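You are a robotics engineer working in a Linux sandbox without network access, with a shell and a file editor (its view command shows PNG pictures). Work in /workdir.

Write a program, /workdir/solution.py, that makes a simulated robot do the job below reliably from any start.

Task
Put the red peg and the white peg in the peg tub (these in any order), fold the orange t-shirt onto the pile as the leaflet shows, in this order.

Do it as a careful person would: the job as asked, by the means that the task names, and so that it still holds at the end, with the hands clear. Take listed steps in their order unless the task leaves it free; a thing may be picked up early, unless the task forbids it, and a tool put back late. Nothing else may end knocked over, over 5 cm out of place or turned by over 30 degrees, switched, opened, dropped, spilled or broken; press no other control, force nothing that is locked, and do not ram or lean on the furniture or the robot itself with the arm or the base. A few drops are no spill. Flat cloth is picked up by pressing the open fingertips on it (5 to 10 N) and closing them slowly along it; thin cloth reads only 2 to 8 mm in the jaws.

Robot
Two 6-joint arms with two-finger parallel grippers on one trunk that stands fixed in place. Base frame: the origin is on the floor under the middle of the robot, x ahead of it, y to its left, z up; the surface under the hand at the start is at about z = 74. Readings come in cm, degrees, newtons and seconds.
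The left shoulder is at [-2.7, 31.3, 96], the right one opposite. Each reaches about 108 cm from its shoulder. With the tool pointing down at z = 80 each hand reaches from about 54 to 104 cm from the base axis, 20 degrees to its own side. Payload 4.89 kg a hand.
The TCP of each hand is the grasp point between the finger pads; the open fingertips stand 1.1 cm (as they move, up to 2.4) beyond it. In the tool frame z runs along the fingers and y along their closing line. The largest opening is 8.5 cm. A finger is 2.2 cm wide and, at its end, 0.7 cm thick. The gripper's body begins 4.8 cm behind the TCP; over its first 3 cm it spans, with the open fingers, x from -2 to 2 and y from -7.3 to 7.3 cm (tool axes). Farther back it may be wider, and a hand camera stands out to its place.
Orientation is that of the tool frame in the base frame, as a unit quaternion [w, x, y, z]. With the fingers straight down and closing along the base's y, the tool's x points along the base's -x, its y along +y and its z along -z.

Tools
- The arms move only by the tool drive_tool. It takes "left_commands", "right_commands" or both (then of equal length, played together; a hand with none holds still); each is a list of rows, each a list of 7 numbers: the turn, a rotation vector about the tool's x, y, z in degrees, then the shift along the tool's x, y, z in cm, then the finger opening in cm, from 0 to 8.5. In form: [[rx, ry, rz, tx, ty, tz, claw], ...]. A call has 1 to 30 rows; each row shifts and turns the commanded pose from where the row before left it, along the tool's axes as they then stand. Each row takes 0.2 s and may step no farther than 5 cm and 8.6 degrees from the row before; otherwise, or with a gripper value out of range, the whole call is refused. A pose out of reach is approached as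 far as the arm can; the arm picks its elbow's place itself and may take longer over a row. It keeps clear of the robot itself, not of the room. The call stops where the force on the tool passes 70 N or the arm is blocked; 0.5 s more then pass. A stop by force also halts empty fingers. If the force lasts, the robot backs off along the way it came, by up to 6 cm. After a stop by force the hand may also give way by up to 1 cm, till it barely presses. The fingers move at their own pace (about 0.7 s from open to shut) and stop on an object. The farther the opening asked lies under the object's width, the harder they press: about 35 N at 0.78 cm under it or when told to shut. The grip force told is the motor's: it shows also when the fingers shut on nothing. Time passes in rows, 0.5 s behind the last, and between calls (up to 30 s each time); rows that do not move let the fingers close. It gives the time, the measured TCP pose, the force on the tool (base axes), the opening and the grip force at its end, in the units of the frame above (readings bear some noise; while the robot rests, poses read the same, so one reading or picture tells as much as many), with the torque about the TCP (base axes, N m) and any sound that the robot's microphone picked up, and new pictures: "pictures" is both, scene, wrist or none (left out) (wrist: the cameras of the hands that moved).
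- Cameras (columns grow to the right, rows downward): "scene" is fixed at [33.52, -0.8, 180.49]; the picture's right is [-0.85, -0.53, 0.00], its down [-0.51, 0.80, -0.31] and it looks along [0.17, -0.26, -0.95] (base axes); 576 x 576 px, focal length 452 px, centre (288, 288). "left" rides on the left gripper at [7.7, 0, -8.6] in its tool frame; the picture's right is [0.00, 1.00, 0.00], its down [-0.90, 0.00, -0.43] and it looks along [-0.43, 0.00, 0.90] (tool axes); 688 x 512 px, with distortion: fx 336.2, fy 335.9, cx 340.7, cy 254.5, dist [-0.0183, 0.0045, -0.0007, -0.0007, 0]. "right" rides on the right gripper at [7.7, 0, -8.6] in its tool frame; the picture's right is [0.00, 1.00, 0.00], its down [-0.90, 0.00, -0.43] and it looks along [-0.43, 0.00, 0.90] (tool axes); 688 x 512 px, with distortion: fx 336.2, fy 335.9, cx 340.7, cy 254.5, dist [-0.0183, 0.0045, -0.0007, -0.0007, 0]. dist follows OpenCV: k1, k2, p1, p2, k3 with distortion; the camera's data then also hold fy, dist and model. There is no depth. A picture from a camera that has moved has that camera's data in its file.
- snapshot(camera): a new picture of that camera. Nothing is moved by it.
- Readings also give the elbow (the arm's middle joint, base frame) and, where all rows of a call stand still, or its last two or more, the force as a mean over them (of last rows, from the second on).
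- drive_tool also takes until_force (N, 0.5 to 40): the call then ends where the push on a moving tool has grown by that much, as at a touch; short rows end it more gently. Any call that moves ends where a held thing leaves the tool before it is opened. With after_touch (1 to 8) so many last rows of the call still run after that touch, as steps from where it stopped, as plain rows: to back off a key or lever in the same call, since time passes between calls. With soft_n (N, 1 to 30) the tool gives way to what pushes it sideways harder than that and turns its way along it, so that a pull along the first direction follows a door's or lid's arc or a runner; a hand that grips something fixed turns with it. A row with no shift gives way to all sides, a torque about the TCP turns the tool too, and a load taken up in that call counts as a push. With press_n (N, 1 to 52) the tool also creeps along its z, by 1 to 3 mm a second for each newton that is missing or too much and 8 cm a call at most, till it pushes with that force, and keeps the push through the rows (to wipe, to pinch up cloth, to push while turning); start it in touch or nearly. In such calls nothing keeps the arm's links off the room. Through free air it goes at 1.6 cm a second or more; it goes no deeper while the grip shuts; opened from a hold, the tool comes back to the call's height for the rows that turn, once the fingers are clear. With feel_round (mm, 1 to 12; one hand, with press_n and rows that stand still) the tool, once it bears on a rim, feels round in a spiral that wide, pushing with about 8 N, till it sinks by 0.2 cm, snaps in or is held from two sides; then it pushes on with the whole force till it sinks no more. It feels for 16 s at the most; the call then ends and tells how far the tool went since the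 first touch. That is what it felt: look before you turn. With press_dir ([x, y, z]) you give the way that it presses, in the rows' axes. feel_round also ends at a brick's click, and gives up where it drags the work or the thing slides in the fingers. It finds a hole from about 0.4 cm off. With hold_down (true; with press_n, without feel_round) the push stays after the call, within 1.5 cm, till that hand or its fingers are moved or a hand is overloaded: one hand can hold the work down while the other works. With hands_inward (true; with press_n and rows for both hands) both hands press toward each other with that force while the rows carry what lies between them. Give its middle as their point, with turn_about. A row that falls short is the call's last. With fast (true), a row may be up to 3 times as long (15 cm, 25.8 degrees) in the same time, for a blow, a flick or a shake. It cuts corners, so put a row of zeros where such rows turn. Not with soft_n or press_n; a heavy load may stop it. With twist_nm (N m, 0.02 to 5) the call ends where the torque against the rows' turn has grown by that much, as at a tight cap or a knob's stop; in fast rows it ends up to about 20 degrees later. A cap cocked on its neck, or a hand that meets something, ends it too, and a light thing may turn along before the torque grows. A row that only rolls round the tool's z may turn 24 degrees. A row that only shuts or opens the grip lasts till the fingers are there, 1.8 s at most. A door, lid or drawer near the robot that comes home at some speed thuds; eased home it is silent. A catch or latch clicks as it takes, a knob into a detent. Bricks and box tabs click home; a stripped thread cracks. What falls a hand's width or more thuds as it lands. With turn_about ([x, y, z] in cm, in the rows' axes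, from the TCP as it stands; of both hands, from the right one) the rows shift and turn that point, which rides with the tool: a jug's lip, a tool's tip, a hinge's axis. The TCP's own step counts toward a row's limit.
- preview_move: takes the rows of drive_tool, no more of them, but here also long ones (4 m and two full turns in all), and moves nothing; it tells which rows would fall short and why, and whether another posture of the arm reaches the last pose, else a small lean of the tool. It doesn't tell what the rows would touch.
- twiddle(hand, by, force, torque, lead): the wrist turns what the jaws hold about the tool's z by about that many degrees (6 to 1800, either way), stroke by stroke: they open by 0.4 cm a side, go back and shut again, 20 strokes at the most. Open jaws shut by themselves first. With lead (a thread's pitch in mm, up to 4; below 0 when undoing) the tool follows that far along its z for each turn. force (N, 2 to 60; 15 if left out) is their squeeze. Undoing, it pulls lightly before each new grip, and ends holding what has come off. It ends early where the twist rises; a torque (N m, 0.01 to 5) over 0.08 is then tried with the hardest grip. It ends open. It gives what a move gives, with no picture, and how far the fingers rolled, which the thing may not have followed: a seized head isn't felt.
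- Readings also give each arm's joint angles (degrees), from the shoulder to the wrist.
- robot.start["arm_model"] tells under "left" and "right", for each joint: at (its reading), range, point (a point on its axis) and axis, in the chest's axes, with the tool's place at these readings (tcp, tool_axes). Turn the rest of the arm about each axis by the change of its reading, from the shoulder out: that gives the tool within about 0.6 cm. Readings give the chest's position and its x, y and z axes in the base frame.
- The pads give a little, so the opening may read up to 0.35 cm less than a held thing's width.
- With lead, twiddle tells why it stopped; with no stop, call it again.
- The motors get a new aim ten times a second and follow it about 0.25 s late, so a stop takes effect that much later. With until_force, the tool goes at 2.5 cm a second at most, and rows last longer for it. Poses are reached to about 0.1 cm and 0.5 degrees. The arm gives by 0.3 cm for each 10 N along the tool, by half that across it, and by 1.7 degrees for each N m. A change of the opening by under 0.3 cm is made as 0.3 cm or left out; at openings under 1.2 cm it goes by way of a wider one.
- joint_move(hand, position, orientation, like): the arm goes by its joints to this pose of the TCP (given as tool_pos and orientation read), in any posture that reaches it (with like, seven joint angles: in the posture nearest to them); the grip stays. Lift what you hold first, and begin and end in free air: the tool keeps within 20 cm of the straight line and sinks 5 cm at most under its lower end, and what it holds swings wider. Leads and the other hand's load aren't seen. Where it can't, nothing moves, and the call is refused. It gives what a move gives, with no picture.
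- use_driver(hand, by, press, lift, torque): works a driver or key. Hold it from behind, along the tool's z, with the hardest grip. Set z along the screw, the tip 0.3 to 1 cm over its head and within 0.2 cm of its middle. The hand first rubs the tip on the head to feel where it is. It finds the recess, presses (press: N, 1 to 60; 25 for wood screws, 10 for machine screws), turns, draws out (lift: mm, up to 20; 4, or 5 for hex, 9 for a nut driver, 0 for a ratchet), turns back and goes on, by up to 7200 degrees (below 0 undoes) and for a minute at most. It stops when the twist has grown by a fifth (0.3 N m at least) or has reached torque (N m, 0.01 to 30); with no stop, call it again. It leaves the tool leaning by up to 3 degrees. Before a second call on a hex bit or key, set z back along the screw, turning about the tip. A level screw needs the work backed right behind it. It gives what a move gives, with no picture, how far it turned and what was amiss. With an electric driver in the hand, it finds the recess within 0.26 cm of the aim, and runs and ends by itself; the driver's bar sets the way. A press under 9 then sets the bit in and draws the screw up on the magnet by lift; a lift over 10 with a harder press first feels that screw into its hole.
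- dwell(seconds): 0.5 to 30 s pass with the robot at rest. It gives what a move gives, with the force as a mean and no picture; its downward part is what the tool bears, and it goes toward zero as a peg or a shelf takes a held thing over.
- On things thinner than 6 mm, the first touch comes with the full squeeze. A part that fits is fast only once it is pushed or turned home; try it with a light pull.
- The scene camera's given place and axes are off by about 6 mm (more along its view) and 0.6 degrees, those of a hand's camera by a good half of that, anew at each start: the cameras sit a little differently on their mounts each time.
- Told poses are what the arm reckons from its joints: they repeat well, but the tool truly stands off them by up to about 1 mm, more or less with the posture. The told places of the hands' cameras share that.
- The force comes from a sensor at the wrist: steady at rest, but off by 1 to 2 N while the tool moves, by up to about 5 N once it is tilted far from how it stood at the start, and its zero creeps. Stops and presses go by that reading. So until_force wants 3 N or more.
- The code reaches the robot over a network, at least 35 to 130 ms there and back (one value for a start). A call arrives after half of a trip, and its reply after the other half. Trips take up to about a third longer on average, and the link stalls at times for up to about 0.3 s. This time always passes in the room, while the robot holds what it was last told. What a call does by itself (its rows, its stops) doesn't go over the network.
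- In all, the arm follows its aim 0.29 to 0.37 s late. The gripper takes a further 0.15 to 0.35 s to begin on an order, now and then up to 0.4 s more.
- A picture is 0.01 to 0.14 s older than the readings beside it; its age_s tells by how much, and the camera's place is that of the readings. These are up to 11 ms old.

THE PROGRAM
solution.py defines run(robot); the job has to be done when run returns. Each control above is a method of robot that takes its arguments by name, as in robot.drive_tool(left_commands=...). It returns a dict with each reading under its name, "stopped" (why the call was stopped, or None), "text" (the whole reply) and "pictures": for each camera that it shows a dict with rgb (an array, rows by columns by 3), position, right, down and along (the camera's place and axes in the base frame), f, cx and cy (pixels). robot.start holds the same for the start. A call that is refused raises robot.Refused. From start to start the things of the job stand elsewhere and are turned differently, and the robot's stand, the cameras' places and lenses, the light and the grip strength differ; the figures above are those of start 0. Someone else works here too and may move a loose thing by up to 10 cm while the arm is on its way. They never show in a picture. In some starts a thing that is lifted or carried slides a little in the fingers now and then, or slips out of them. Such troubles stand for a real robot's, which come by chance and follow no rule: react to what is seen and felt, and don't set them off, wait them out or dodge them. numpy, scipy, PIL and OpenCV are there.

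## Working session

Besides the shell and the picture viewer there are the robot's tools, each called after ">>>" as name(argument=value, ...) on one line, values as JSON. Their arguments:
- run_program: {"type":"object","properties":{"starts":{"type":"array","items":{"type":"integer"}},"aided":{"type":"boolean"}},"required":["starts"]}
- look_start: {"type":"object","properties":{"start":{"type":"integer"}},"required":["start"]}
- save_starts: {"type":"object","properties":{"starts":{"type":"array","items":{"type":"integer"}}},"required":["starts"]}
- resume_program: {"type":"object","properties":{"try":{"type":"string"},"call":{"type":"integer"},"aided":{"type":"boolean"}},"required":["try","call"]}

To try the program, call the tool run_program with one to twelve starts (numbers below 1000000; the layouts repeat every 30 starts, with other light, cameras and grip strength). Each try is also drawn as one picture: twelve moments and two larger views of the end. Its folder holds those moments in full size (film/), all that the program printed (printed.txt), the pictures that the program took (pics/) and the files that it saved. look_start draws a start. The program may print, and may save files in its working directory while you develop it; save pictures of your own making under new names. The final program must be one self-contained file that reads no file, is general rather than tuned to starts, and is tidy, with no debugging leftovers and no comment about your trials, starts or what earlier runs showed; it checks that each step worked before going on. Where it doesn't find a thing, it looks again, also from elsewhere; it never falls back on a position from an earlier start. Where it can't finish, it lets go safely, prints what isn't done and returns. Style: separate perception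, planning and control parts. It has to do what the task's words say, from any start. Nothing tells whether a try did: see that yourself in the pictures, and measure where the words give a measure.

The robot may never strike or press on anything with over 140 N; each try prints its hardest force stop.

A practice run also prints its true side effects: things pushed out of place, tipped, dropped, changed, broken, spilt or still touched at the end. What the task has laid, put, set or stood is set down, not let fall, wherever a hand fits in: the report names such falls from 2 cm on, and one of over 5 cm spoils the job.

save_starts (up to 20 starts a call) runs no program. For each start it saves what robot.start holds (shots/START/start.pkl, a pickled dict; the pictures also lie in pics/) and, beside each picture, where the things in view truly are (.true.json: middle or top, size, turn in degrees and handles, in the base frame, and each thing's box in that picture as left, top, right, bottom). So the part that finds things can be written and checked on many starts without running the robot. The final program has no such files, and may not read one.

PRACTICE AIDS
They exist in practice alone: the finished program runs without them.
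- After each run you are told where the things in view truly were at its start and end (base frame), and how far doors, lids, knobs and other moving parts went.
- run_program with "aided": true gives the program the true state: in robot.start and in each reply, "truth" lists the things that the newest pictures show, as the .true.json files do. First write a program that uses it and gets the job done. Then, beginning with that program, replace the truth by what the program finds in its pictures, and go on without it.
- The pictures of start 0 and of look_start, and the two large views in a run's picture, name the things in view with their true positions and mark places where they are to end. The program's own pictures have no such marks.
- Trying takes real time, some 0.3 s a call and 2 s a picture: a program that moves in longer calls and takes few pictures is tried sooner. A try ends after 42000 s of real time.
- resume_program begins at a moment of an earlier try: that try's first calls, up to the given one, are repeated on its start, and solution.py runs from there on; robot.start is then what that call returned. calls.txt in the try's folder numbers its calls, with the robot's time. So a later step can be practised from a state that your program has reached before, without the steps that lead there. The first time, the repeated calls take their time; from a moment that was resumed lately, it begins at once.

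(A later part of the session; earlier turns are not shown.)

```bash
cd /workdir; cat src/30_routes.py src/35_moves.py
```

```text
# ---------------------------------------------------------------- planning: routes for the arms

TRAVEL_HEIGHT = 20.0
PITCHES = np.arange(-52, 53, 4.0)
# Leans, outward from the shoulder and across: a moderate one any way, a strong one only outward.
LEANS = np.array([(i + j / 2, j * 0.866) for i, j in product(range(-7, 8), repeat=2)]) * 11.0
LEANS = LEANS[np.linalg.norm(LEANS, axis=1) < np.where(LEANS[:, 0] > 1.7 * np.abs(LEANS[:, 1]), 73, 51)]

Stage = namedtuple('Stage', 'spots cost centres radii steady')
Choice = namedtuple('Choice', 'cost yaw skew keys')
# Where a thing is to be looked for: a disc round a frame's origin, at some height.
Place = namedtuple('Place', 'frame radius height')


@dataclass
class Key:
    """A place that the fingertips pass, turned by so much since the hold; as the cloth is flipped over
    (from 0 to 1), so is the hold's skew. The planner picks the lean: any ('free'), one about the
    closing line ('level') or the wished one ('fixed'), and changes it the less the steadier the key is."""
    point: np.ndarray
    height: float
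    turn: float = 0.0
    flip: float = 0.0
    wish: np.ndarray = (0.0, 0.0)
    mode: str = 'free'
    steady: float = 1.0
    fast: bool = False


@dataclass
class Hold:
    """A place where a hand takes hold, the heading along which it closes, and by how much that may be skewed.
    With a tilt, the finger on the side of that heading stands lower than the other; with a scoop,
    that finger makes all the way as they close."""
    point: np.ndarray
    height: float
    closing: float
    opening: float
    slack: float = 45.0
    tilt: float = 0.0
    scoop: bool = False
    hover: float = 6.0

    def key(self, above, steady):
        return Key(self.point, self.height + above, wish=-self.tilt * towards(self.closing), mode='level', steady=steady)


@dataclass
class Move:
    """One way to do a step: a hold for each hand, the named legs that follow (name: hand: keys),
    where it leaves the thing, how much less it is liked than the best way, and the mark that it aims at."""
    holds: dict
    legs: dict
    result: Place
    penalty: float = 0.0
    mark: Frame = None


@dataclass
class Plan:
    """A move with the spots of each hand for each leg, beginning with 'travel' and 'down'."""
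    move: Move
    legs: dict
    cost: float


class Router:
    """Finds yaws and leans that keep both arms in reach, a gap apart and clear of the boxes.
    A hand with nothing to do rests so far outward."""

    def __init__(self, arms, boxes, gap, outward):
        self.arms, self.boxes, self.gap, self.outward = arms, boxes, gap, outward

    def options(self, hand, key, yaw):
        """The spots that serve a key, with their costs and spheres."""
        arm, wish, across = self.arms[hand], np.asarray(key.wish, float), towards(yaw + 90)
        leans = {'fixed': wish[None], 'level': PITCHES[:, None] * towards(yaw) + wish @ across * across,
                 'free': LEANS @ Frame(0, arm.bearing(key.point)).axes}[key.mode]
        spots = np.column_stack([np.tile([*key.point, key.height, yaw], (len(leans), 1)), leans])
        cost, centres, radii = arm.posture(spots, FAST_SPAN if key.fast else EASY_SPAN)
        cost += (np.linalg.norm(leans - wish, axis=1) / 30) ** 2
        bulk, reach = centres[:, :-FINGER_SPHERES], radii[:-FINGER_SPHERES]
        hits = bulk[:, :, 2] < reach + 1.0
        for box in self.boxes:
            hits |= np.hypot(box.distance(bulk[:, :, :2]), np.maximum(0, bulk[:, :, 2] - box.height)) < reach + 0.7
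        fine = np.isfinite(cost) & ~hits.any(1)
        return Stage(spots[fine], cost[fine], centres[fine], radii, key.steady)

    @staticmethod
    def change(before, after):
        leans = (Frame(0, stage.spots[0, 3]).local(stage.spots[:, 4:]) for stage in (before, after))
        return after.steady * (cdist(*leans) / 20) ** 2

    def alone(self, stages):
        """The least cost of one arm's way if the other arm weren't there."""
        if any(len(stage.spots) == 0 for stage in stages):
            return np.inf
        cost = stages[0].cost
        for before, after in zip(stages, stages[1:]):
            cost = (cost[:, None] + self.change(before, after)).min(0) + after.cost
        return cost.min()

    def crowding(self, left, right):
        """What each pair of the two arms' spots costs by their nearness."""
        (p, p_squared), (q, q_squared) = ((np.float32(c), np.float32((c * c).sum(-1))) for c in
                                          (left.centres.transpose(1, 0, 2), right.centres.transpose(1, 0, 2)))
        gap = np.full((len(left.spots), len(right.spots)), np.inf, np.float32)
        for centres, squared, radius in zip(p, p_squared, np.float32(left.radii)):
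            apart = np.sqrt(np.abs(squared[:, None] + q_squared[:, None] - 2 * centres @ q.transpose(0, 2, 1)))
            gap = np.minimum(gap, (apart - np.float32(right.radii)[:, None, None]).min(0) - radius)
        return np.where(gap < self.gap, np.inf, (np.maximum(0, self.gap + 3 - gap) / 2) ** 2)

    def together(self, left, right, bound):
        """The cheapest ways of both arms through their stages, if under the bound: the cost and each arm's spots."""
        cost, trail = np.zeros((1, 1)), []
        for k in range(1, len(left)):
            by_left = cost.T[None] + self.change(left[k - 1], left[k]).T[:, None]
            by_right = by_left.min(2)[:, None] + self.change(right[k - 1], right[k]).T[None]
            trail.append((by_left.argmin(2), by_right.argmin(2)))
            cost = by_right.min(2) + left[k].cost[:, None] + right[k].cost + self.crowding(left[k], right[k])
            if not cost.min() < bound:
                return np.inf, None
        i, j = np.unravel_index(cost.argmin(), cost.shape)
        spots = []
        for k in range(len(left) - 1, 0, -1):
            spots.append((left[k].spots[i], right[k].spots[j]))
            from_left, from_right = trail[k - 1]
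            j = from_right[i, j]
            i = from_left[i, j]
        return cost.min(), dict(zip(HANDS, np.array(spots[::-1]).transpose(1, 0, 2)))

    def untwist(self, tips, sense):
        """Places that take two hands round each other, from tips till each is on its own side."""
        line = tips[0, :2] - tips[1, :2]
        twist = wrap(heading(line) - self.arms['left'].ahead - 90)
        if abs(twist) > 150 and twist * sense < 0:
            twist += 360 * sense
        count = int(max(0, abs(twist) - 45) / 18 + 0.99)
        middle, height = tips[:, :2].mean(0), np.maximum(tips[:, 2], TRAVEL_HEIGHT)
        places = [np.column_stack([tips[:, :2], height])] if count or (tips[:, 2] < 13).any() else []
        for k in range(1, count + 1):
            half = towards(heading(line) - np.sign(twist) * 18 * k) * max(np.linalg.norm(line) / 2, min(13, 7 + 1.5 * k))
            places.append(np.column_stack([[middle + half, middle - half], height]))
        return places

    def way(self, start, goal, sense):
        """Places of both hands' fingertips between start and goal."""
        first, last = self.untwist(start, sense), self.untwist(goal, sense)[::-1]
        p, q = ([start] + first)[-1], (last + [goal])[0]
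        count = max(2, int(np.linalg.norm(q - p, axis=1).max() / 14) + 1)
        between = [p + (q - p) * k / count for k in range(1, count)]
        for place in between:
            place[:, 2] = np.maximum(place[:, 2], TRAVEL_HEIGHT)
        return np.array(first + between + last)

    def ranked(self, hand, start, way, choices):
        """The five best of one arm's choices, each with its least cost, its own cost and its stages."""
        first = choices[0].keys[0]
        gone = np.cumsum(np.linalg.norm(np.diff([start[:3], *way, [*first.point, first.height]], axis=0), axis=1) + 3)
        found = []
        for cost, yaw, skew, keys in choices:
            work = [self.options(hand, key, yaw + key.turn - 2 * skew * key.flip) for key in keys]
            if np.isfinite(self.alone(work)):
                yaws = start[3] + (yaw - start[3]) * gone / gone[-1]
                stages = [Stage(start[None], np.zeros(1), None, None, 1.0)]
                stages += [self.options(hand, Key(tip[:2], tip[2], steady=0.5), y) for tip, y in zip(way, yaws)]
                found.append((cost + self.alone(stages + work), cost, stages + work))
        return sorted((entry for entry in found if np.isfinite(entry[0])), key=lambda entry: entry[0])[:5]

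    def solve(self, start, choices, names, bound=np.inf):
        """The cost and the spots for each leg; names tells to which leg each of the choices' keys belongs."""
        best = (bound, None)
        here = np.array([start[hand][:3] for hand in HANDS])
        goal = np.array([[*choices[hand][0].keys[0].point, choices[hand][0].keys[0].height] for hand in HANDS])
        for way in {way.tobytes(): way for way in (self.way(here, goal, sense) for sense in (1, -1))}.values():
            ranked = [self.ranked(hand, start[hand], way[:, k], choices[hand]) for k, hand in enumerate(HANDS)]
            for left, right in sorted(product(*ranked), key=lambda pair: pair[0][0] + pair[1][0])[:10]:
                if left[0] + right[0] > best[0] - 1:
                    break
                cost, spots = self.together(left[2], right[2], best[0] - left[1] - right[1])
                if cost + left[1] + right[1] < best[0]:
                    labels = np.array(['travel'] * len(way) + names)
                    best = (cost + left[1] + right[1],
                            {name: {hand: spots[hand][labels == name] for hand in HANDS} for name in dict.fromkeys(labels)})
        return best

    @staticmethod
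    def staying(spot, count=1):
        return [Choice(0.0, spot[3], 0.0, [Key(spot[:2], spot[2], wish=spot[4:], mode='fixed', steady=0.5)] * count)]

    def travel(self, start, goals):
        """The legs that take the empty hands to goals, and a hand without one to rest; None if there are none."""
        choices = {hand: self.staying(goals.get(hand, self.arms[hand].rest(self.outward))) for hand in HANDS}
        return self.solve(start, choices, ['travel'])[1]

    @staticmethod
    def refined(move):
        """The legs with keys put into their long stretches, but for those that go at a set pace."""
        last = {hand: hold.key(0, 1) for hand, hold in move.holds.items()}
        legs = {}
        for name, leg in move.legs.items():
            legs[name] = {hand: [] for hand in leg}
            for keys in zip(*leg.values()):
                length = max(np.hypot(np.linalg.norm(key.point - last[hand].point), key.height - last[hand].height)
                             + abs(key.turn - last[hand].turn) / 8 for hand, key in zip(leg, keys))
                count = 1 if keys[0].fast or keys[0].steady >= 30 else int(length / 12) + 1
                for hand, key in zip(leg, keys):
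                    lines = {field: np.linspace(getattr(last[hand], field), getattr(key, field), count + 1)
                             for field in ('point', 'height', 'turn', 'flip', 'wish')}
                    legs[name][hand] += [replace(key, **{field: line[k] for field, line in lines.items()})
                                         for k in range(1, count + 1)]
                    last[hand] = key
        return legs

    def plan(self, start, move, bound=np.inf):
        """A plan for the move that costs less than the bound, or None."""
        legs = self.refined(move)
        names = ['travel', 'down'] + [name for name, leg in legs.items() for _ in next(iter(leg.values()))]
        choices = {hand: self.staying(arm.rest(self.outward), len(names)) for hand, arm in self.arms.items()}
        for hand, hold in move.holds.items():
            keys = [hold.key(hold.hover, 0.5), hold.key(0, 30)] + [key for leg in legs.values() for key in leg[hand]]
            bearing, choices[hand] = self.arms[hand].bearing(hold.point), []
            for skew, quarter in product(np.unique(np.linspace(-hold.slack, hold.slack, 7)), (90, -90)):
                roll = wrap(hold.closing + quarter + skew - bearing)
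                cost = (5 * skew / max(hold.slack, 30)) ** 2 + (roll / 130) ** 2
                choices[hand].append(Choice(cost, bearing + roll, skew, keys))
        cost, spots = self.solve(start, choices, names, bound - move.penalty)
        if spots is None:
            return None
        for name in spots.keys() - {'travel'}:
            spots[name] = {hand: spots[name][hand] for hand in move.holds}
        return Plan(move, spots, cost + move.penalty)

    def best_plan(self, start, moves):
        """The best plan for any of the moves, or None. A move is skipped once an easy plan for a better one is found."""
        best = None
        for move in sorted(moves, key=lambda move: move.penalty):
            if best is None or best.cost > move.penalty + 8:
                best = self.plan(start, move, best.cost if best else np.inf) or best
        return best

    def viewpoints(self, hands, centre, radius, height):
        """Hands and spots from which the hand's camera sees a disc over its fingers, the steepest first."""
        for lean, hand in product((-10, 0, 8, 16, 24, 32, 40), hands):
            yaw = self.arms[hand].bearing(centre)
            spot = np.array([0, 0, 0, yaw, *(lean * towards(yaw))])
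            tcp, turn = tool_poses(spot)
            slant = np.radians(lean + 10.5)
            away = max(24, radius * (2.5 * np.cos(slant) + np.sin(slant)))
            camera = np.append(centre - away * np.sin(slant) * towards(yaw), height + away * np.cos(slant))
            spot[:3] = camera - turn[0] @ HAND_CAMERA - tcp[0]
            spot[2] = max(spot[2], 14)
            if self.arms[hand].posture(spot)[0][0] < 1:
                yield hand, spot


# ---------------------------------------------------------------- planning: the moves of the job
# Each function yields the ways to do one step. A hold on cloth leaves the point under its inner finger
# between the fingertips, so that is the point which a fold takes to its mirror image.

PEG_CARRY = 7.5
SLEEVE_SPAN, HEM_SPAN = 41.0, 28.0
# The hands' way in a swing, from their farthest place, with heights: a short one, and one with a backswing.
SHORT_SWING = [(-26, 46), (-13, 41), (0, 37), (0, 47), (0, 36), (0, 22), (-3, 10)]
LONG_SWING = [(0, 44), (-12, 41), (-24, 41), (-24, 48), (-12, 41), (0, 36), (0, 45), (0, 33), (0, 19), (-3, 9)]
LEAST_FLAP, MOST_BULGE = 4.0, 1.7
# Half the distance between the hands that carry the folded shirt, and how far inside its open end they hold it.
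CARRY_SIDE, CARRY_INSET = 6.7, 4.0
# The folded shirt: a frame in its middle that heads for its open end, how far the left and the right side
# of that end lie from the fold, the height of what it lies on, and whether its print is up.
Packet = namedtuple('Packet', 'frame length ends floor face_up')


def finger_room(hold, points):
    """How near some points come to the open fingertips of a hold."""
    local = np.abs(Frame(hold.point, hold.closing).local(points))
< truncated lines 279-293 >
...        ((hold.point, PEG_CARRY, 0, 25), (goal, PEG_CARRY, turn, 25), (goal, 1.2, turn, 30))]
            yield Move({hand: hold}, {'carry': {hand: keys[:2]}, 'lower': {hand: keys[2:]}},
                       Place(Frame(place, 0), 5, TUB_FLOOR),
                       (abs(skew) + tilt) / 4 + 4 * abs(station) + 5 * (4.2 - opening) + 50 * (0.7 - room))


def abreast(line, span, path, turn, **how):
    """Keys for both hands, a span apart across a frame's first axis; path: places along it, with heights."""
    return {hand: [Key(line.outer([along, SIDE[hand] * span / 2]), height, turn, **how) for along, height in path]
            for hand in HANDS}


def inner_point(hold):
    return hold.point - hold.opening / 2 * towards(hold.closing)


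def clear_of(things, hold):
    """The hold, moved inward till its outer finger keeps off the things."""
    way = towards(hold.closing)
    for back in np.arange(0, 4, 0.25):
        if all(thing.distance(hold.point + (hold.opening / 2 + 0.7 - back) * way) > 2 for thing in things):
            break
    return replace(hold, point=hold.point - back * way)


def sleeve_holds(points):
    ends = sleeve_ends(points)
    across = heading(ends[0] - ends[1])
    grips = [end + 2.7 * unit(points[np.linalg.norm(points - end, axis=1) < 4].mean(0) - end) for end in ends]
    return {hand: Hold(grip, 1.0, across + 90, 4.0, slack=90, hover=13) for hand, grip in zip(HANDS, grips)}, across


def sleeve_moves(points, middle):
    """Lifts the heap by the sleeves that stick out of it, spreads them and lays it with the hem nearest."""
    holds, across = sleeve_holds(points)
    turn = wrap(90 - across)
    for end, aside in ((24, 0), (20, 0), (20, 2), (17, 2)):
        line = Frame(np.array([0, middle - aside]), 0)
        lift = abreast(line, 34, [(end - 14, 38)], turn)
        for hand, hold in holds.items():
            lift[hand].insert(0, Key(hold.point + 2 * SIDE[hand] * towards(across), 14))
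        lay = abreast(line, SLEEVE_SPAN, [(4, 36), (5.5, 29), (0.75 * end + 1.5, 14.5)], turn)
        for hand, keys in abreast(line, SLEEVE_SPAN - 2 * aside, [(end, 1.5)], turn).items():
            lay[hand] += keys
        spread = abreast(line, SLEEVE_SPAN + 4, [(end - 14, 38)], turn, steady=30)
        yield Move(holds, {'lift': lift, 'spread': spread, 'lay': lay}, Place(line.moved([end - 6, 0]), 26, 0.8),
                   24 - end + 2 * aside)


def fetch_moves(points, middle):
    """Drags the heap by one sleeve to where both hands reach it well."""
    holds, _ = sleeve_holds(points)
    goal = np.array([13, middle - 3])
    for hand in HANDS:
        hold = holds['right']
        keys = [Key(hold.point, 5), Key(hold.point + goal - points.mean(0), 5),
                Key(hold.point + goal - points.mean(0), 1.5)]
        yield Move({hand: hold}, {'lay': {hand: keys}}, Place(Frame(goal, 0), 20, 0.8))


def hem_moves(points, middle, hem):
    """Lifts the shirt by the corners of its hem, swings it out and draws it back flat, with the hem at a = hem."""
    corners = [extreme(points, (-1, 0.7 * SIDE[hand])) for hand in HANDS]
    edge = Frame(0, heading(corners[0] - corners[1]) - 90)
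    holds = {hand: Hold(np.maximum(corner + edge.outer([0.9, -1.4 * SIDE[hand]]), [1.8, -np.inf]), 0.7,
                        edge.angle + 180, 2.2) for hand, corner in zip(HANDS, corners)}
    line, turn = Frame(np.array([0, middle]), 0), -wrap(edge.angle)
    for far, path, penalty in ((25, SHORT_SWING, 0), (23, SHORT_SWING, 5), (20, LONG_SWING, 8), (18, LONG_SWING, 18),
                               (16, LONG_SWING, 40)):
        ahead = line.moved([far, 0])
        lift = abreast(line, HEM_SPAN, [(12, 44)], turn)
        for hand, hold in holds.items():
            lift[hand].insert(0, Key(hold.point + edge.outer([5, 0]), 14))
        legs = {'lift': lift, 'back': abreast(ahead, HEM_SPAN, path[:1], turn),
                'swing': abreast(ahead, HEM_SPAN, path[1:], turn, steady=100, fast=True),
                'lay': abreast(line, HEM_SPAN, [((far - 3 + hem) / 2, 5), (hem + 1, 1.2)], turn)}
        yield Move(holds, legs, Place(line.moved([hem + 20, 0]), 28, 0.4), penalty)


def flap_keys(crease, start, goal, high, end, pull=0.0):
    """Keys that take a held point over a crease, given as a frame on it that heads the way of the fold.
    With a pull, the cloth is first dragged so far the other way, and the crease with it."""
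    start, goal = start - [pull, 0], goal - [pull, 0]
    lean = -25 * towards(crease.angle)
    keys = []
    if pull:
        keys += [Key(crease.outer(start + [pull + 1.5, 0]), 5, wish=-lean / 3, steady=2),
                 Key(crease.outer(start + [0.69 * high - 1 - V.get('more', 2.4) * (abs(wrap(crease.angle)) > 45), 0]), 1.25 * high, steady=2)]
    for angle in np.radians([50, 90, 130, 180][bool(pull):]):
        part = (1 - np.cos(angle)) / 2
        keys.append(Key(crease.outer(start + part * (goal - start)), 0.8 + part * (end - 0.8) + high * np.sin(angle),
                        0, part, -lean * np.cos(angle), steady=2))
    return keys


def wiped(keys, way, lower=0.0):
    """For each hand, the key at which the opened fingers have stroked the end of the cloth flat."""
    ends = {hand: keys[hand][-1] for hand in keys}
    return {hand: [replace(end, point=end.point + way, height=end.height - lower, steady=30)] for hand, end in ends.items()}


def flap_places(shirt, side, half_width):
    """Where a flap that still lies out can be taken: lists of places at the sleeve and at the hem, the best first."""
    tip = extreme(shirt.points[shirt.points[:, 0] > 20], (0, side))[0]
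    hem = np.clip(extreme(shirt.points, (-1, 0.7 * side))[0], 0, 4) + 2.2
    stations = {'sleeve': [tip - back for back in V.get('places', (0, 3, 6, 10)) if tip - back > 18], 'hem': [hem]}
    places = {part: [np.array([along, side * edge]) for along, edge in zip(alongs, shirt.edge(side, alongs))
                     if edge > half_width + LEAST_FLAP] for part, alongs in stations.items()}
    return {part: group for part, group in places.items() if group}


def side_moves(shirt, side, half_width, body, things, pull, alone=True):
    """Folds one side and its sleeve in; body is half the width of the flat shirt. A hand alone does one part."""
    groups = flap_places(shirt, side, half_width)
    crease = Frame(shirt.frame.outer([0, side * half_width]), shirt.frame.angle - 90 * side)
    choices = [(list(groups), 0)]
    if len(groups) > 1 and alone:
        choices += [([V.get('first', 'sleeve')], 60), (['hem'], 200)]
    for (parts, penalty), order in product(choices, (HANDS, HANDS[::-1])):
        drawn = pull if len(parts) > 1 else 0
        for places in product(*(enumerate(groups[part]) for part in parts)):
            holds, keys = {}, {}
            for hand, part, (_, place) in zip(order, parts, places):
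                hold = Hold(shirt.frame.outer(place - [0, 0.8 * side]), 0.7, crease.angle + 180, 3.4, tilt=5)
                holds[hand] = clear_of(things, hold)
                start = crease.local(inner_point(holds[hand]))
                flat = start if part == 'sleeve' else crease.local(shirt.frame.outer([2.2, side * (body - 2.5)]))
                goal = flat * [-1, 1] + [-0.4 if len(parts) > 1 else V.get('over', (1.0, 0.6))[part == 'hem'], 0]
                keys[hand] = flap_keys(crease, start, goal, max(6 if drawn else 2.5, -0.62 * start[0]),
                                       2.0 if part == 'sleeve' else 1.6, drawn)
            yield Move(holds, {'lay': keys, 'wipe': wiped(keys, 3 * towards(crease.angle))},
                       Place(shirt.middle.moved(-drawn * towards(crease.angle)), 27, 0.5),
                       penalty + 12 * sum(rank for rank, _ in places))


def bulge(shirt, side, half_width):
    """Where a folded side stands out most beyond its crease, and by how much."""
    stations = np.arange(1, shirt.length - 4)
    over = np.convolve(np.nan_to_num(shirt.edge(side, stations) - half_width), np.ones(5) / 5, 'valid')
    return float(np.average(stations[2:-2], weights=np.exp(8 * (over - over.max())))), float(over.max())


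def tuck_moves(shirt, side, half_width):
    """Draws the top layer of a flap inward where its crease bulges."""
    along, over = bulge(shirt, side, half_width)
    way = towards(shirt.frame.angle - 90 * side)
    hold = Hold(shirt.frame.outer([along, side * (half_width + over - 2.0)]), 1.2, heading(-way), 2.6, slack=30)
    travel = (over - 1.0) / 0.55 + 1.0
    keys = [Key(hold.point + travel / 2 * way, 2.4, steady=10), Key(hold.point + travel * way, 1.4, steady=10)]
    for hand in HANDS:
        yield Move({hand: hold}, {'lay': {hand: keys}, 'wipe': wiped({hand: keys}, 2 * way)}, Place(shirt.middle, 27, 0.5))


def hem_up_moves(shirt, goal):
    """Folds the hem up to the collar and draws the fold to a = goal."""
    length = shirt.length / 2 + 0.6
    crease = Frame(shirt.frame.outer([shirt.length - length, 0]), shirt.frame.angle)
    wanted, way = max(0.0, crease.origin[0] - goal), towards(crease.angle)
    holds = {}
    for hand in HANDS:
        place = shirt.frame.outer(shirt.corner(SIDE[hand]) + [0.8, -2.0 * SIDE[hand]])
        over_edge = place[0] < 2.4
        holds[hand] = Hold(np.maximum(place, [0.3, -np.inf]), 1.0, crease.angle + 180, 3.4, slack=30,
                           tilt=5 if over_edge else 9, scoop=over_edge)
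    starts = {hand: crease.local(inner_point(hold)) for hand, hold in holds.items()}
    for pull in (wanted, 0.7 * wanted, 0):
        keys = {hand: flap_keys(crease, start, start * [-1, 1] + [V.get('hemend', -0.1), 0], 9 + 0.35 * pull, 2.0, pull)
                for hand, start in starts.items()}
        yield Move(holds, {'raise': {hand: keys[hand][:-2] for hand in HANDS},
                           'lay': {hand: keys[hand][-2:] for hand in HANDS}, 'wipe': wiped(keys, 3.5 * way, 0.5)},
                   Place(crease.moved((length / 2 - pull) * way), 18, 1.2), 2 * (wanted - pull),
                   mark=crease.moved((length - pull) * way))


def carry_keys(start, end, hang, floors, side, twist, flip):
    """Keys for a hand that holds so far from the fold and to one side; start and end are frames on the fold."""
    def key(frame, along, across, height, lean, turn, flipped):
        return Key(frame.outer([along, across * CARRY_SIDE]), height, turn, flip * flipped, -lean * towards(frame.angle),
                   steady=6)

    top, over, count = max(*floors, 1.0) + hang + 3, start.outer([0.45 * hang, 0]), int(abs(twist) / 20) + 1
    keys = [key(start, along, side, height, lean, 0, flipped) for along, height, lean, flipped in
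            ((hang, floors[0] + 3, 10, 0), (0.6 * hang, floors[0] + 0.8 * hang, 0, 0.3), (0.45 * hang, top, 0, 0.5))]
    for part in np.arange(1, count + 1) / count:
        middle = Frame(over + part * (end.origin - over), start.angle + part * twist)
        keys.append(key(middle, 0, side, top, 0, part * twist, 0.5))
    return keys + [key(end, along, -side if flip else side, floors[1] + height, lean, twist, flipped)
                   for along, height, lean, flipped in
                   ((0.3, hang + 0.3, 0, 0.5), (3.7, hang - 1.7, 0, 0.5), (0.55 * hang, 0.62 * hang, 8, 0.6),
                    (0.85 * hang, 0.3 * hang + 0.7, 15, 0.8), (hang, 1.7, 20, 1))]


def carry_moves(packet, goal):
    """Lifts the folded shirt by its open end, turns it as it hangs and lays it as the goal lies:
    onward, or else back over its fold, which turns it over."""
    flip, hang = packet.face_up != goal.face_up, min(packet.ends) - V.get('inset', 3.2 if V.get('byfold') else CARRY_INSET)
    start, end = (Frame(place.frame.origin, place.frame.angle + 180 * V.get('byfold', 0)) for place in (packet, goal))
    start, end = (Frame(frame.outer([-packet.length / 2, 0]), frame.angle) for frame in (start, end))
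    least = wrap(end.angle - start.angle + 180 * flip)
    twists = [least] + [least - 360 * np.sign(least)] * int(abs(least) > 140)
    styles = ((V.get('tilt', 12) if packet.floor == 0 else 6, 0, 0), (6, 30, 20))
    for (tilt, slack, penalty), sides, twist in product(styles, ((1, -1), (-1, 1)), twists):
        holds, keys = {}, {}
        for hand, side in zip(HANDS, sides):
            opening = packet.ends[side < 0] + 1.2 - hang
            height = packet.floor + 0.6 + (opening / 2 + 0.7) * np.sin(np.radians(tilt))
            holds[hand] = Hold(start.outer([hang + opening / 2, side * CARRY_SIDE]), height, start.angle, opening,
                               slack, tilt, V.get('scoop', True))
            keys[hand] = carry_keys(start, end, hang, (packet.floor, goal.floor), side, twist, flip)
        yield Move(holds, {'lay': keys, 'wipe': wiped(keys, 4 * towards(end.angle))},
                   Place(goal.frame, 18, goal.floor + 1.3), penalty)


def halfway_places(packet, arms, things, face_up):
    """Places on the table for the folded shirt, turned about a quarter to either side, the easiest to reach first."""
    half = np.array([packet.length / 2, 10])
    rim = np.array([(x, y) for x in (-1, 0, 1, 1.45 - 2.9 * V.get('byfold', 0)) for y in (-1, 0, 1)]) * half
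    found = []
    for sense, twist in product((1, -1), V.get('twists', (75, 90, 105))):
        angle = arms['left'].ahead + sense * twist + 180 * (face_up != packet.face_up)
        options = []
        for middle in product(np.arange(12., 31, 2), np.arange(10., 41, 2)):
            frame = Frame(np.array(middle), angle)
            points = frame.outer(rim)
            if points[:, 0].min() > 2 and all(thing.distance(points).min() > 3 for thing in things):
                reach = np.array([arm.distance(point) for arm in arms.values() for point in points[[0, 2, 6, 8]]])
                effort = np.sum(np.maximum(0, reach - 80) ** 2) + np.sum(np.maximum(0, 52 - reach) ** 2)
                options.append((effort + 0.05 * np.sum((frame.origin - packet.frame.origin) ** 2), frame))
        found += sorted(options, key=lambda option: option[0])[:1]
    return [packet._replace(frame=frame, face_up=face_up) for _, frame in sorted(found, key=lambda option: option[0])]


def misfit(packet, pile):
    """How far a corner of the packet would move at most in being squared on the pile."""
    corners = np.array([[1, 1], [1, -1], [-1, -1], [-1, 1]]) * pile.half
    return float(np.linalg.norm(packet.middle.outer(corners) - pile.frame.outer(corners), axis=1).max())


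def faults(packet, pile):
    """In what the packet on the pile isn't neat."""
    points = pile.frame.local(packet.frame.outer(packet.points))
    low, high = points.min(0), points.max(0)
    checks = {'its size is not that of the pile': np.abs(high - low - 2 * pile.half).max() > 2.5,
              'its edges are off those of the pile': np.abs([low + pile.half, high - pile.half]).max() > 2.5,
              'it is not square': len(points) * PIXEL ** 2 < 0.8 * np.prod(high - low)}
    return [fault for fault, found in checks.items() if found]
```

```bash
cd /workdir; sed -n 18,40p src/35_moves.py; cat src/40_control.py
```

```text
def finger_room(hold, points):
    """How near some points come to the open fingertips of a hold."""
    local = np.abs(Frame(hold.point, hold.closing).local(points))
    return float(np.max(np.abs(local - [hold.opening / 2 + 0.45, 0]) - [0.45, FINGER_HALF_WIDTH], axis=1).min())


def peg_moves(peg, floor, others, tub, slot):
    """Takes a peg, with the fingers clear of the other pegs, to one side of the tub (slot: 1 or -1) and lowers it."""
    outline = np.linspace(PEG_OUTLINE, np.roll(PEG_OUTLINE, 1, 0), 8).reshape(-1, 2)
    place = tub.frame.outer([0, 1.5 * slot])
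    for station, opening in product((0, 1, -1, 2), (4.2, 3.2)):
        hold = Hold(peg.outer([station, 0]), floor + 0.25, peg.angle + 90, opening, slack=0, hover=7)
        room = min([0.7] + [finger_room(hold, other.outer(outline)) for other in others])
        for hand, skew, tilt in product(HANDS, (0, 25, -25), (0, 14)):
            turn = wrap(tub.frame.angle + skew - peg.angle, 180)
            goal = place + station * towards(peg.angle + turn)
            keys = [Key(point, height, by, wish=(tilt, 0), mode='level', steady=steady) for point, height, by, steady in
                    ((hold.point, PEG_CARRY, 0, 25), (goal, PEG_CARRY, turn, 25), (goal, 1.2, turn, 30))]
            yield Move({hand: hold}, {'carry': {hand: keys[:2]}, 'lower': {hand: keys[2:]}},
                       Place(Frame(place, 0), 5, TUB_FLOOR),
                       (abs(skew) + tilt) / 4 + 4 * abs(station) + 5 * (4.2 - opening) + 50 * (0.7 - room))


# ---------------------------------------------------------------- control: the hands

# The rows of a pinch: the share of the tool's way that each makes, and the part of the opening that it leaves.
PINCH = [(0, 1.0)] * 5 + [(0.07, 0.75), (0.22, 0.5), (0.25, 0.25), (0.25, 0.0), (0.21, 0.0), (0, 0.0)]


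class Hands:
    """Drives the arms through spots and takes pictures, in the work frame."""

    def __init__(self, robot):
        self.robot = robot
        self.reading = robot.start
        self.frame = Frame(np.zeros(2), 0.0)
        self.yaw = dict.fromkeys(HANDS, 0.0)
        self.opening = {hand: min(8.5, robot.start[hand + '_width']) for hand in HANDS}

    def set_frame(self, frame):
        self.yaw = {hand: yaw + self.frame.angle - frame.angle for hand, yaw in self.yaw.items()}
        self.frame = frame

    def pose(self, hand):
        w, x, y, z = self.reading[hand + '_orientation']
        turn = Rotation.from_euler('z', -self.frame.angle, degrees=True) * Rotation.from_quat([x, y, z, w])
        return self.frame.place(self.reading[hand + '_tool_pos']), turn.as_matrix()

    def spots(self, hands=HANDS):
        return {hand: spot_of(*self.pose(hand), self.yaw[hand]) for hand in hands}

    def width(self, hand):
        return self.reading[hand + '_width']

    def steps(self, tracks, step, turn):
        """The tracks cut into steps that fit a row, the same number for each hand."""
        last, cut = self.spots(tracks), {hand: [] for hand in tracks}
        for goals in zip(*tracks.values()):
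            for count in range(1, 200):
                lines = [np.linspace(last[hand], goal, count + 1) for hand, goal in zip(tracks, goals)]
                if all(np.linalg.norm(np.diff(p, axis=0), axis=1).max() <= step
                       and Rotation.from_matrix(t[:-1].transpose(0, 2, 1) @ t[1:]).magnitude().max() <= np.radians(turn)
                       for p, t in map(tool_poses, lines)):
                    break
            for hand, line in zip(tracks, lines):
                cut[hand] += list(line[1:])
                last[hand] = line[-1]
        return cut

    def rows(self, hand, spots, opening):
        position, turn = self.pose(hand)
        rows = []
        for p, t in zip(*tool_poses(np.array(spots))):
            spin = Rotation.from_matrix(turn.T @ t).as_rotvec(degrees=True)
            rows.append([*map(float, spin), *map(float, turn.T @ (p - position)), float(opening)])
            position, turn = p, t
        return rows

    def can_follow(self, legs):
        """Whether the robot's own preview finds the legs in reach."""
        tracks = {hand: [spot] for hand, spot in self.spots().items()}
        for leg in legs.values():
            count = len(next(iter(leg.values())))
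            for hand, track in tracks.items():
                track += list(leg[hand]) if hand in leg else track[-1:] * count
        chosen = np.unique(np.linspace(len(tracks['left']) - 1, 1, 30).round().astype(int))
        rows = {hand + '_commands': self.rows(hand, np.array(track)[chosen], self.opening[hand])
                for hand, track in tracks.items()}
        try:
            text = self.robot.preview_move(**rows)['text']
        except self.robot.Refused:
            return True
        shortfalls = re.findall(r'short by ([\d.]+) cm and ([\d.]+) degrees', text)
        return all(float(cm) < 0.8 and float(degrees) < 4 for cm, degrees in shortfalls)

    def drive(self, rows, **how):
        try:
            self.reading = self.robot.drive_tool(**{hand + '_commands': rows[hand] for hand in rows}, **how)
        except self.robot.Refused as refusal:
            raise Trouble(f'a move was refused: {refusal}') from None
        for hand in rows:
            self.opening[hand] = rows[hand][-1][6]
        return self.reading['stopped']

    def follow(self, tracks, opening=None, step=4.9, rest=0, **how):
        """Goes through the spots. Tells whether it ended on a touch that was asked for."""
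        cut = self.steps(tracks, *((14.9, 25.5) if how.get('fast') else (step, 8.5)))
        rows = {}
        for hand, spots in cut.items():
            spots += spots[-1:] * rest
            rows[hand] = self.rows(hand, spots, (opening or {}).get(hand, self.opening[hand]))
        count = len(next(iter(rows.values())))
        for first in range(0, count, 30):
            stopped = self.drive({hand: rows[hand][first:first + 30] for hand in rows}, **how)
            for hand, spots in cut.items():
                near = spots[(first + min(count, first + 30)) // 2 if stopped else min(count, first + 30) - 1]
                self.yaw[hand] = spot_of(*self.pose(hand), near[3])[3]
            if stopped and 'until_force' in how and 'as much as was asked' in stopped:
                return True
            if stopped:
                raise Trouble(f'a move was stopped: {stopped}')
        for hand, spot in self.spots(cut).items():
            if np.linalg.norm((spot - cut[hand][-1])[:3]) > 2.0:
                raise Trouble(f'the {hand} hand fell short')
        return False

    def grip(self, openings):
        """Rows that only move the fingers; openings: hand: one opening for each row."""
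        if self.drive({hand: [[0.0] * 6 + [float(w)] for w in openings[hand]] for hand in openings}):
            raise Trouble(f'the grip was stopped: {self.reading["stopped"]}')

    def pinch(self, holds):
        """Presses the open fingertips on the cloth and closes them along it. Tells whether each hand has some."""
        rows = {}
        for hand, hold in holds.items():
            turn = self.pose(hand)[1]
            closing = towards(hold.closing + wrap(heading(turn[:, 1]) - hold.closing, 180))
            way = -turn.T @ np.append(hold.scoop * closing, np.sin(np.radians(hold.tilt))) * hold.opening / 2
            rows[hand] = [[0.0] * 3 + list(map(float, way * share)) + [hold.opening * left] for share, left in PINCH]
        if self.drive(rows, press_n=7):
            raise Trouble(f'the pinch was stopped: {self.reading["stopped"]}')
        return all(self.width(hand) > 0.08 for hand in holds)

    def let_go(self, hands, opening, rise):
        self.grip({hand: [opening] * 2 for hand in hands})
        self.follow({hand: [spot + [0, 0, rise, 0, 0, 0]] for hand, spot in self.spots(hands).items()})

    def retrace(self, legs):
        """Goes back to where the legs begin, from the spot of theirs that is nearest."""
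        tracks = {hand: np.concatenate([leg[hand] for leg in legs]) for hand in legs[0]}
        off = sum(np.linalg.norm(tracks[hand][:, :3] - spot[:3], axis=1) for hand, spot in self.spots(tracks).items())
        self.follow({hand: track[max(0, off.argmin() - 1)::-1] for hand, track in tracks.items()}, step=3.5)

    def picture(self, camera):
        """A new picture, with its camera's place and axes in the work frame."""
        picture = dict(self.robot.snapshot(camera=camera)['pictures'][camera])
        picture.update({axis: self.frame.direction(picture[axis]) for axis in ('right', 'down', 'along')},
                       position=self.frame.place(picture['position']), on_hand=camera in HANDS)
        return picture
```

```bash
cd /workdir; cat src/50_job.py; cat dev/var.py
```

```text
# ---------------------------------------------------------------- control: the job

# The gap between the arms and how far outward an idle one rests, tried in this order.
CAUTION = ((2.5, 40), (4.0, 15), (5.5, 65))
LEAFLET = Box(Frame(np.array([70., 25.]), 0), np.array([15., 32.]), 27)
PACE = {'lift': {}, 'back': {'step': 3, 'rest': 4}, 'swing': {'fast': True}, 'raise': {'step': 3.5},
        'lay': {'step': 3.5}, 'wipe': {'step': 1.5}}


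class Job:
    def __init__(self, robot):
        self.hands = Hands(robot)
        self.arms = {hand: Arm(hand, self.hands.frame) for hand in HANDS}
        self.boxes, self.tried = {}, []
        self.pile_place = self.place = self.middle = None

    # ---- moving and looking

    def checked(self, search, legs_of):
        """What search finds with the least caution that the robot's preview accepts, else the first it finds."""
        first = None
        for gap, outward in CAUTION:
            found = search(Router(self.arms, list(self.boxes.values()), gap, outward), self.hands.spots())
            if found and self.hands.can_follow(legs_of(found)):
                return found
            first = first or found
            if not first and outward == CAUTION[1][1]:
                break
        return first

    def go(self, goals):
        """Takes the empty hands to goals, or to rest. Tells whether there was a way."""
        legs = self.checked(lambda router, start: router.travel(start, goals), lambda legs: legs)
        if legs:
            self.hands.follow(legs['travel'], opening=dict.fromkeys(goals, 8.5))
        return bool(legs)

    def approach(self, moves):
        """Plans the best of the moves and takes the hands over its holds."""
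        moves = list(moves)
        plan = self.checked(lambda router, start: router.best_plan(start, moves), lambda plan: plan.legs)
        if plan is None:
            raise Trouble('it is out of reach')
        self.hands.follow(plan.legs['travel'], opening={hand: hold.opening for hand, hold in plan.move.holds.items()})
        return plan

    def view(self, centre, radius, height, hands=HANDS):
        """A picture of a disc by a hand's camera, or None."""
        hands = sorted(hands, key=lambda hand: self.arms[hand].distance(centre))
        for hand, spot in Router(self.arms, [], *CAUTION[0]).viewpoints(hands, np.asarray(centre), radius, height):
            if self.go({hand: spot}):
                return self.hands.picture(hand)
        return None

    def look(self, name, find, centre, radius, height=0.0, hands=HANDS):
        """What find makes of a picture of a disc; failing that, of pictures from farther off and from either side."""
        for wider, eyes in ((0, hands), (6, hands[:1]), (6, hands[-1:]), (14, hands)):
            picture = self.view(centre, radius + wider, height, eyes)
            found = None if picture is None else find(picture)
            if found is not None:
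                return found
        raise Trouble(f'the {name} was not found')

    @staticmethod
    def repeat(name, look, done, act, tries):
        """Looks and acts in turn till the step is seen to be done, or so many times; gives what was seen last."""
        TAG[0] = name
        seen = look()
        for _ in range(tries):
            if done(seen):
                break
            try:
                act(seen)
            except Trouble as trouble:
                print(f'{name}: {trouble}')
            seen = look()
        return seen

    def until(self, name, look, done, act, tries):
        """The same for a step without which the job can't go on."""
        seen = self.repeat(name, look, done, act, tries)
        if not done(seen):
            raise Trouble(f'{name} did not work')
        return seen

    # ---- the table

    def set_frame(self, inner):
        """Works from now on in a frame that is given in the present one."""
        frame = Frame(self.hands.frame.outer(inner.origin), self.hands.frame.angle + inner.angle)
        self.pile_place = inner.local(self.pile_place)
        self.place = self.place._replace(frame=Frame(inner.local(self.place.frame.origin), 0))
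        self.hands.set_frame(frame)
        self.arms = {hand: Arm(hand, frame) for hand in HANDS}

    def survey(self):
        for outward in (40, 65, 15):
            self.go({hand: arm.rest(outward) for hand, arm in self.arms.items()})
            layout = find_layout(self.hands.picture('scene'))
            if layout:
                break
        else:
            raise Trouble('the pile and the shirt were not found')
        self.pile_place, heap, frame = layout
        self.place = Place(Frame(heap, 0), 20, 0.8)
        self.set_frame(frame)
        self.boxes = {'leaflet': LEAFLET, 'heap': Box(self.place.frame, np.array([3.5, 3.5]), 10)}
        about = self.pile_place[0] + np.array([-4.5, 4.5])
        self.set_frame(self.look('edge of the table',
                                 lambda picture: table_frame(picture, self.pile_place, 0, 4, about), (8, 5), 26))
        self.see_pile()

    def see_pile(self):
        pile = self.look('pile', lambda picture: find_pile(picture, self.pile_place), self.pile_place, 16, PILE_HEIGHT)
        self.boxes['pile'], self.pile_place = pile, pile.frame.origin
        return pile

    def see_tub(self):
        """The tub, and the colours of the pegs that are in it."""
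        def find(picture):
            tub = find_tub(picture, near)
            return tub and (tub, [colour for colour in PEGS if peg_in_tub(picture, colour, tub)])

        if 'tub' in self.boxes:
            near = self.boxes['tub'].frame.origin
        else:
            near = self.pile_place + [22, 0]
            near = self.look('tub', find, near, 22, TUB_HEIGHT)[0].frame.origin
        self.boxes['tub'], pegs = self.look('tub', find, near, 11, TUB_HEIGHT)
        return self.boxes['tub'], pegs

    # ---- the pegs

    def see_pegs(self, colours):
        """The frames of those pegs that are found, each with the height of what it lies on: the pile or the table."""
        pile, tub = self.boxes['pile'], self.boxes['tub']
        round_pile = [pile.frame.outer(place) for place in ((16, 0), (0, 14), (0, -14), (16, 16), (16, -16))]
        for centre, radius in [(pile.frame.origin, 13), *((place, 15) for place in round_pile), (pile.frame.origin, 18)]:
            picture, pegs = self.view(centre, radius, PILE_HEIGHT), {}
            for colour, floor in product(colours, (0.0, PILE_HEIGHT)) if picture else ():
                peg = find_peg(picture, colour, centre, radius, floor)
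                if peg and (pile.distance(peg.origin) == 0) == (floor > 0) and tub.distance(peg.origin) > 0:
                    pegs[colour] = peg, floor
            if pegs:
                return pegs
        raise Trouble(f'the {colours[0]} peg was not found')

    def move_peg(self, colours, tub):
        """Moves the peg that has been tried least."""
        pegs = self.see_pegs(colours)
        colour = min(pegs, key=self.tried.count)
        self.tried.append(colour)
        peg, floor = pegs.pop(colour)
        plan = self.approach(peg_moves(peg, floor, [other for other, _ in pegs.values()], tub, PEGS[colour]))
        ((hand, hold),), legs = plan.move.holds.items(), plan.legs
        opening = hold.opening
        try:
            self.hands.follow(legs['down'], until_force=5)
            there = find_peg(self.hands.picture(hand), colour, peg.origin, 1.5, floor, peg.angle + np.array([-8, 0, 8]))
            if there is None or self.hands.spots()[hand][2] > floor + 1.0:
                raise Trouble('the peg is not between the fingers')
            self.hands.grip({hand: [0.8] * 3})
            if not 1.1 < self.hands.width(hand) < 2.3:
                raise Trouble('the fingers did not get the peg')
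            self.carry_peg(hand, legs, tub)
            opening = self.hands.width(hand) + 0.9
        finally:
            self.hands.let_go([hand], opening, 9)

    def carry_peg(self, hand, legs, tub):
        """Lowers the peg into the tub; if the tub isn't there any more, back to where it was taken."""
        self.hands.follow(legs['carry'])
        shift = tub_shift(self.hands.picture(hand), tub)
        if shift is None or np.linalg.norm(shift) < 2:
            self.hands.follow(legs['lower'], until_force=5)
            if self.hands.spots()[hand][2] < 2.8:
                return
        self.hands.follow({hand: legs['carry'][hand][::-1]})
        self.hands.follow(legs['down'], until_force=5)
        raise Trouble('the way into the tub is not free')

    def stow_pegs(self):
        def move_next(seen):
            tub, stowed = seen
            self.move_peg([colour for colour in PEGS if colour not in stowed], tub)

        self.until('stowing the pegs', self.see_tub, lambda seen: len(seen[1]) == len(PEGS), move_next, 9)

    # ---- the shirt

    def see_shirt(self, hands=HANDS):
        """The points that the shirt covers."""
        frame, radius, height = self.place
        return self.look('shirt', lambda picture: find_shirt(picture, frame.origin, height), frame.origin, radius,
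                         height, hands)

    def measure(self, straight, guide=None):
        return Outline(self.see_shirt(), self.place.frame.angle, straight, guide)

    def handle(self, moves):
        """Pinches the cloth, does the best of the moves and lets go; after trouble, where it took hold."""
        plan = self.approach(moves)
        holds, legs = plan.move.holds, {name: leg for name, leg in plan.legs.items() if name != 'travel'}
        self.hands.follow(legs['down'], step=3.1)
        try:
            if not self.hands.pinch(holds):
                raise Trouble('the fingers did not get the cloth')
            for name in plan.move.legs:
                if name == 'spread':
                    self.spread(legs)
                    continue
                if name == 'wipe':
                    self.hands.grip({hand: [2.5] * 2 for hand in holds})
                self.hands.follow(legs[name], **PACE[name])
                if name == 'raise':
                    self.aim(legs, plan.move.mark)
            self.place = plan.move.result
        except Trouble:
            self.hands.retrace(list(legs.values()))
            raise
        finally:
            self.hands.let_go(holds, 3.6, 7)

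    def spread(self, legs):
        """Parts the hands till the cloth is taut, and makes them keep a little less than that span."""
        self.hands.follow(legs['spread'], until_force=3.5)
        spots = self.hands.spots()
        more = min(2.0, spots['left'][1] - spots['right'][1] - 1 - SLEEVE_SPAN)
        legs['lay'] = {hand: legs['lay'][hand] + [0, SIDE[hand] * more / 2, 0, 0, 0, 0] for hand in HANDS}

    def aim(self, legs, collar):
        """Shifts the rest of the hem's way by as much as the collar lies off its mark."""
        shift = collar_shift([self.hands.picture(hand) for hand in HANDS], collar)
        for name in ('lay', 'wipe') if shift is not None else ():
            legs[name] = {hand: legs[name][hand] + [*shift, 0, 0, 0, 0] for hand in HANDS}

    def open_heap(self):
        def see():
            if 'heap' not in self.boxes:
                return self.see_shirt()
            return common(*(self.see_shirt((hand,)) for hand in HANDS))

        def lift(points):
            self.boxes['heap'] = replace(self.boxes.get('heap', heap), frame=Frame(points.mean(0), 0))
            self.handle([*sleeve_moves(points, self.middle),
                         *(replace(move, penalty=60) for move in fetch_moves(points, self.middle))])
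            del self.boxes['heap']

        heap = self.boxes['heap']
        self.until('spreading the sleeves', see, lambda points: np.ptp(points[:, 1]) > 35, lift, 4)
        self.boxes.pop('heap', None)

    def lay_flat(self):
        """Swings the shirt out till it lies smooth, or at last with no more than a pleat."""
        def is_flat(points, slack=0.0):
            try:
                return Outline(points, 0, 22.5).lies_open(slack)
            except Trouble:
                return False

        reach = min(arm.distance((36, self.middle + 10)) for arm in self.arms.values())
        hem = np.interp(reach, [100, 108], [3.5, 2.2])
        points = self.repeat('laying the shirt flat', self.see_shirt, is_flat,
                             lambda points: self.handle(hem_moves(points, self.middle, hem)), 3)
        if not is_flat(points, 1.0):
            raise Trouble('the shirt does not lie flat')
        return Outline(points, 0, 22.5)

    def fold_side(self, side, half_width, body, guide, pull=0.0):
        """Folds one side in, going by the other side, which lies so far to the left of the middle line."""
        def see():
            return self.measure(22.5, guide)

        self.until('folding a side in', see, lambda shirt: not flap_places(shirt, side, half_width),
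                   lambda shirt: self.handle(side_moves(shirt, side, half_width, body, self.things(), pull)), 4)
        return self.repeat('tucking a side in', see, lambda shirt: bulge(shirt, side, half_width)[1] < V.get('bulge', MOST_BULGE),
                           lambda shirt: self.handle(tuck_moves(shirt, side, half_width)), V.get('tucks', 1))

    def fold_sides(self, shirt):
        """The right side first; if the left one is out of reach of both hands, the shirt is drawn over in that fold."""
        half_width, body = self.boxes['pile'].half[1] - 0.5, shirt.width / 2
        router = Router(self.arms, list(self.boxes.values()), *CAUTION[0])
        plan = router.best_plan(self.hands.spots(), side_moves(shirt, 1, half_width, body, [], 0, alone=False))
        room = shirt.frame.origin[1] - half_width - self.left_of_things() - V.get('gap', 2.0)
        pull = room if room > 3 and (plan is None or plan.cost > 30 or V.get('pull')) else 0
        shirt = self.fold_side(-1, half_width, body, body, pull)
        folded = np.nanmedian(shirt.edge(-1, np.arange(3, 22.5)))
        self.fold_side(1, np.clip(2 * half_width - folded, half_width - 0.9, half_width + 0.4), body, -folded)

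    def things(self):
        return [self.boxes['pile'], self.boxes['tub']]

    def left_of_things(self):
        return max(self.boxes['pile'].corners[:, 1].max(), self.boxes['tub'].corners[:, 1].max() - 1.8)

    def fold_hem(self):
        length = 2 * self.boxes['pile'].half[0]
        self.until('folding the hem up', lambda: self.measure(35), lambda shirt: shirt.length < length + 5,
                   lambda shirt: self.handle(hem_up_moves(shirt, V.get('foldat', 3.5))), 3)

    def see_packet(self):
        """The folded shirt and its outline."""
        frame, radius, height = self.place
        points, face_up = self.look('shirt', lambda picture: find_packet(picture, frame.origin, height), frame.origin,
                                    radius, height)
        shirt, pile = Outline(points, frame.angle, 19), self.boxes['pile']
        floor = pile.height if pile.distance(shirt.middle.origin) == 0 else 0.0
        ends = [shirt.far_end(side * CARRY_SIDE) for side in (1, -1)]
        if V.get('byfold'):
            ends = [shirt.length - np.nanmin(extents(shirt.points, 1, side * CARRY_SIDE + np.linspace(-1, 1, 5))[0]) for side in (-1, 1)]
        return Packet(shirt.middle, shirt.length, ends, floor, face_up), shirt

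    def carry_on(self, packet):
        """Carries the folded shirt onto the pile or, where the hands can't turn it so far at once, half the way."""
        pile = self.boxes['pile']
        goal = packet._replace(frame=pile.frame, floor=pile.height, face_up=True)
        moves = list(carry_moves(packet, goal))
        router = Router(self.arms, list(self.boxes.values()), *CAUTION[0])
        half_turn = abs(wrap(goal.frame.angle - packet.frame.angle + 180 * (not packet.face_up))) > 150
        if half_turn and (V.get('two') or router.best_plan(self.hands.spots(), moves) is None):
            moves = []
            for place in halfway_places(packet, self.arms, self.things(), V.get('early', True))[:4]:
                onward = router.best_plan(self.hands.spots(), carry_moves(place, goal))
                moves += [replace(move, penalty=move.penalty + onward.cost) for move in carry_moves(packet, place) if onward]
        self.handle(moves)

    def stack(self):
        pile = self.see_pile()
        self.until('turning the shirt over', lambda: self.see_packet()[0], lambda packet: packet.face_up and packet.floor,
                   self.carry_on, 5)
        _, shirt = self.repeat('squaring the shirt', self.see_packet,
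                               lambda seen: misfit(seen[1], pile) < V.get('misfit', 2.2),
                               lambda seen: self.carry_on(seen[0]), V.get('shifts', 1))
        if faults(shirt, pile):
            raise Trouble('the shirt is folded, but ' + ' and '.join(faults(shirt, pile)))

    def fold_shirt(self):
        self.see_pile()
        self.middle = max(self.left_of_things() + 24.8, self.arms['left'].base[1] - V.get('mid', 64))
        self.open_heap()
        self.fold_sides(self.lay_flat())
        self.fold_hem()
        self.stack()


PEGS = {'white': -1, 'red': 1}


def run(robot):
    job = Job(robot)
    to_do = {'put the pegs in the tub': job.stow_pegs, 'fold the shirt onto the pile': job.fold_shirt}
    try:
        job.survey()
        for name, step in list(to_do.items()):
            step()
            del to_do[name]
    except Trouble as trouble:
        print(f'Not done: {"; ".join(to_do)} ({trouble}).')
    try:
        job.go({})
    except Trouble as trouble:
        print(f'The hands could not be drawn back ({trouble}).')
RE=dict(misfit=0.3)
VAR={1:dict(),
     29:dict(byfold=1),
     2:dict(byfold=1,scoop=0),
     7:dict(scoop=0),
     25:dict(),
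     14:dict(RE),
     4:dict(RE,byfold=1),
     13:dict(two=1),
     0:dict(two=1,early=False),
     10:dict(two=1,scoop=0),
     17:dict(two=1,early=False,scoop=0),
     6:dict(two=1,byfold=1,scoop=0)}
```

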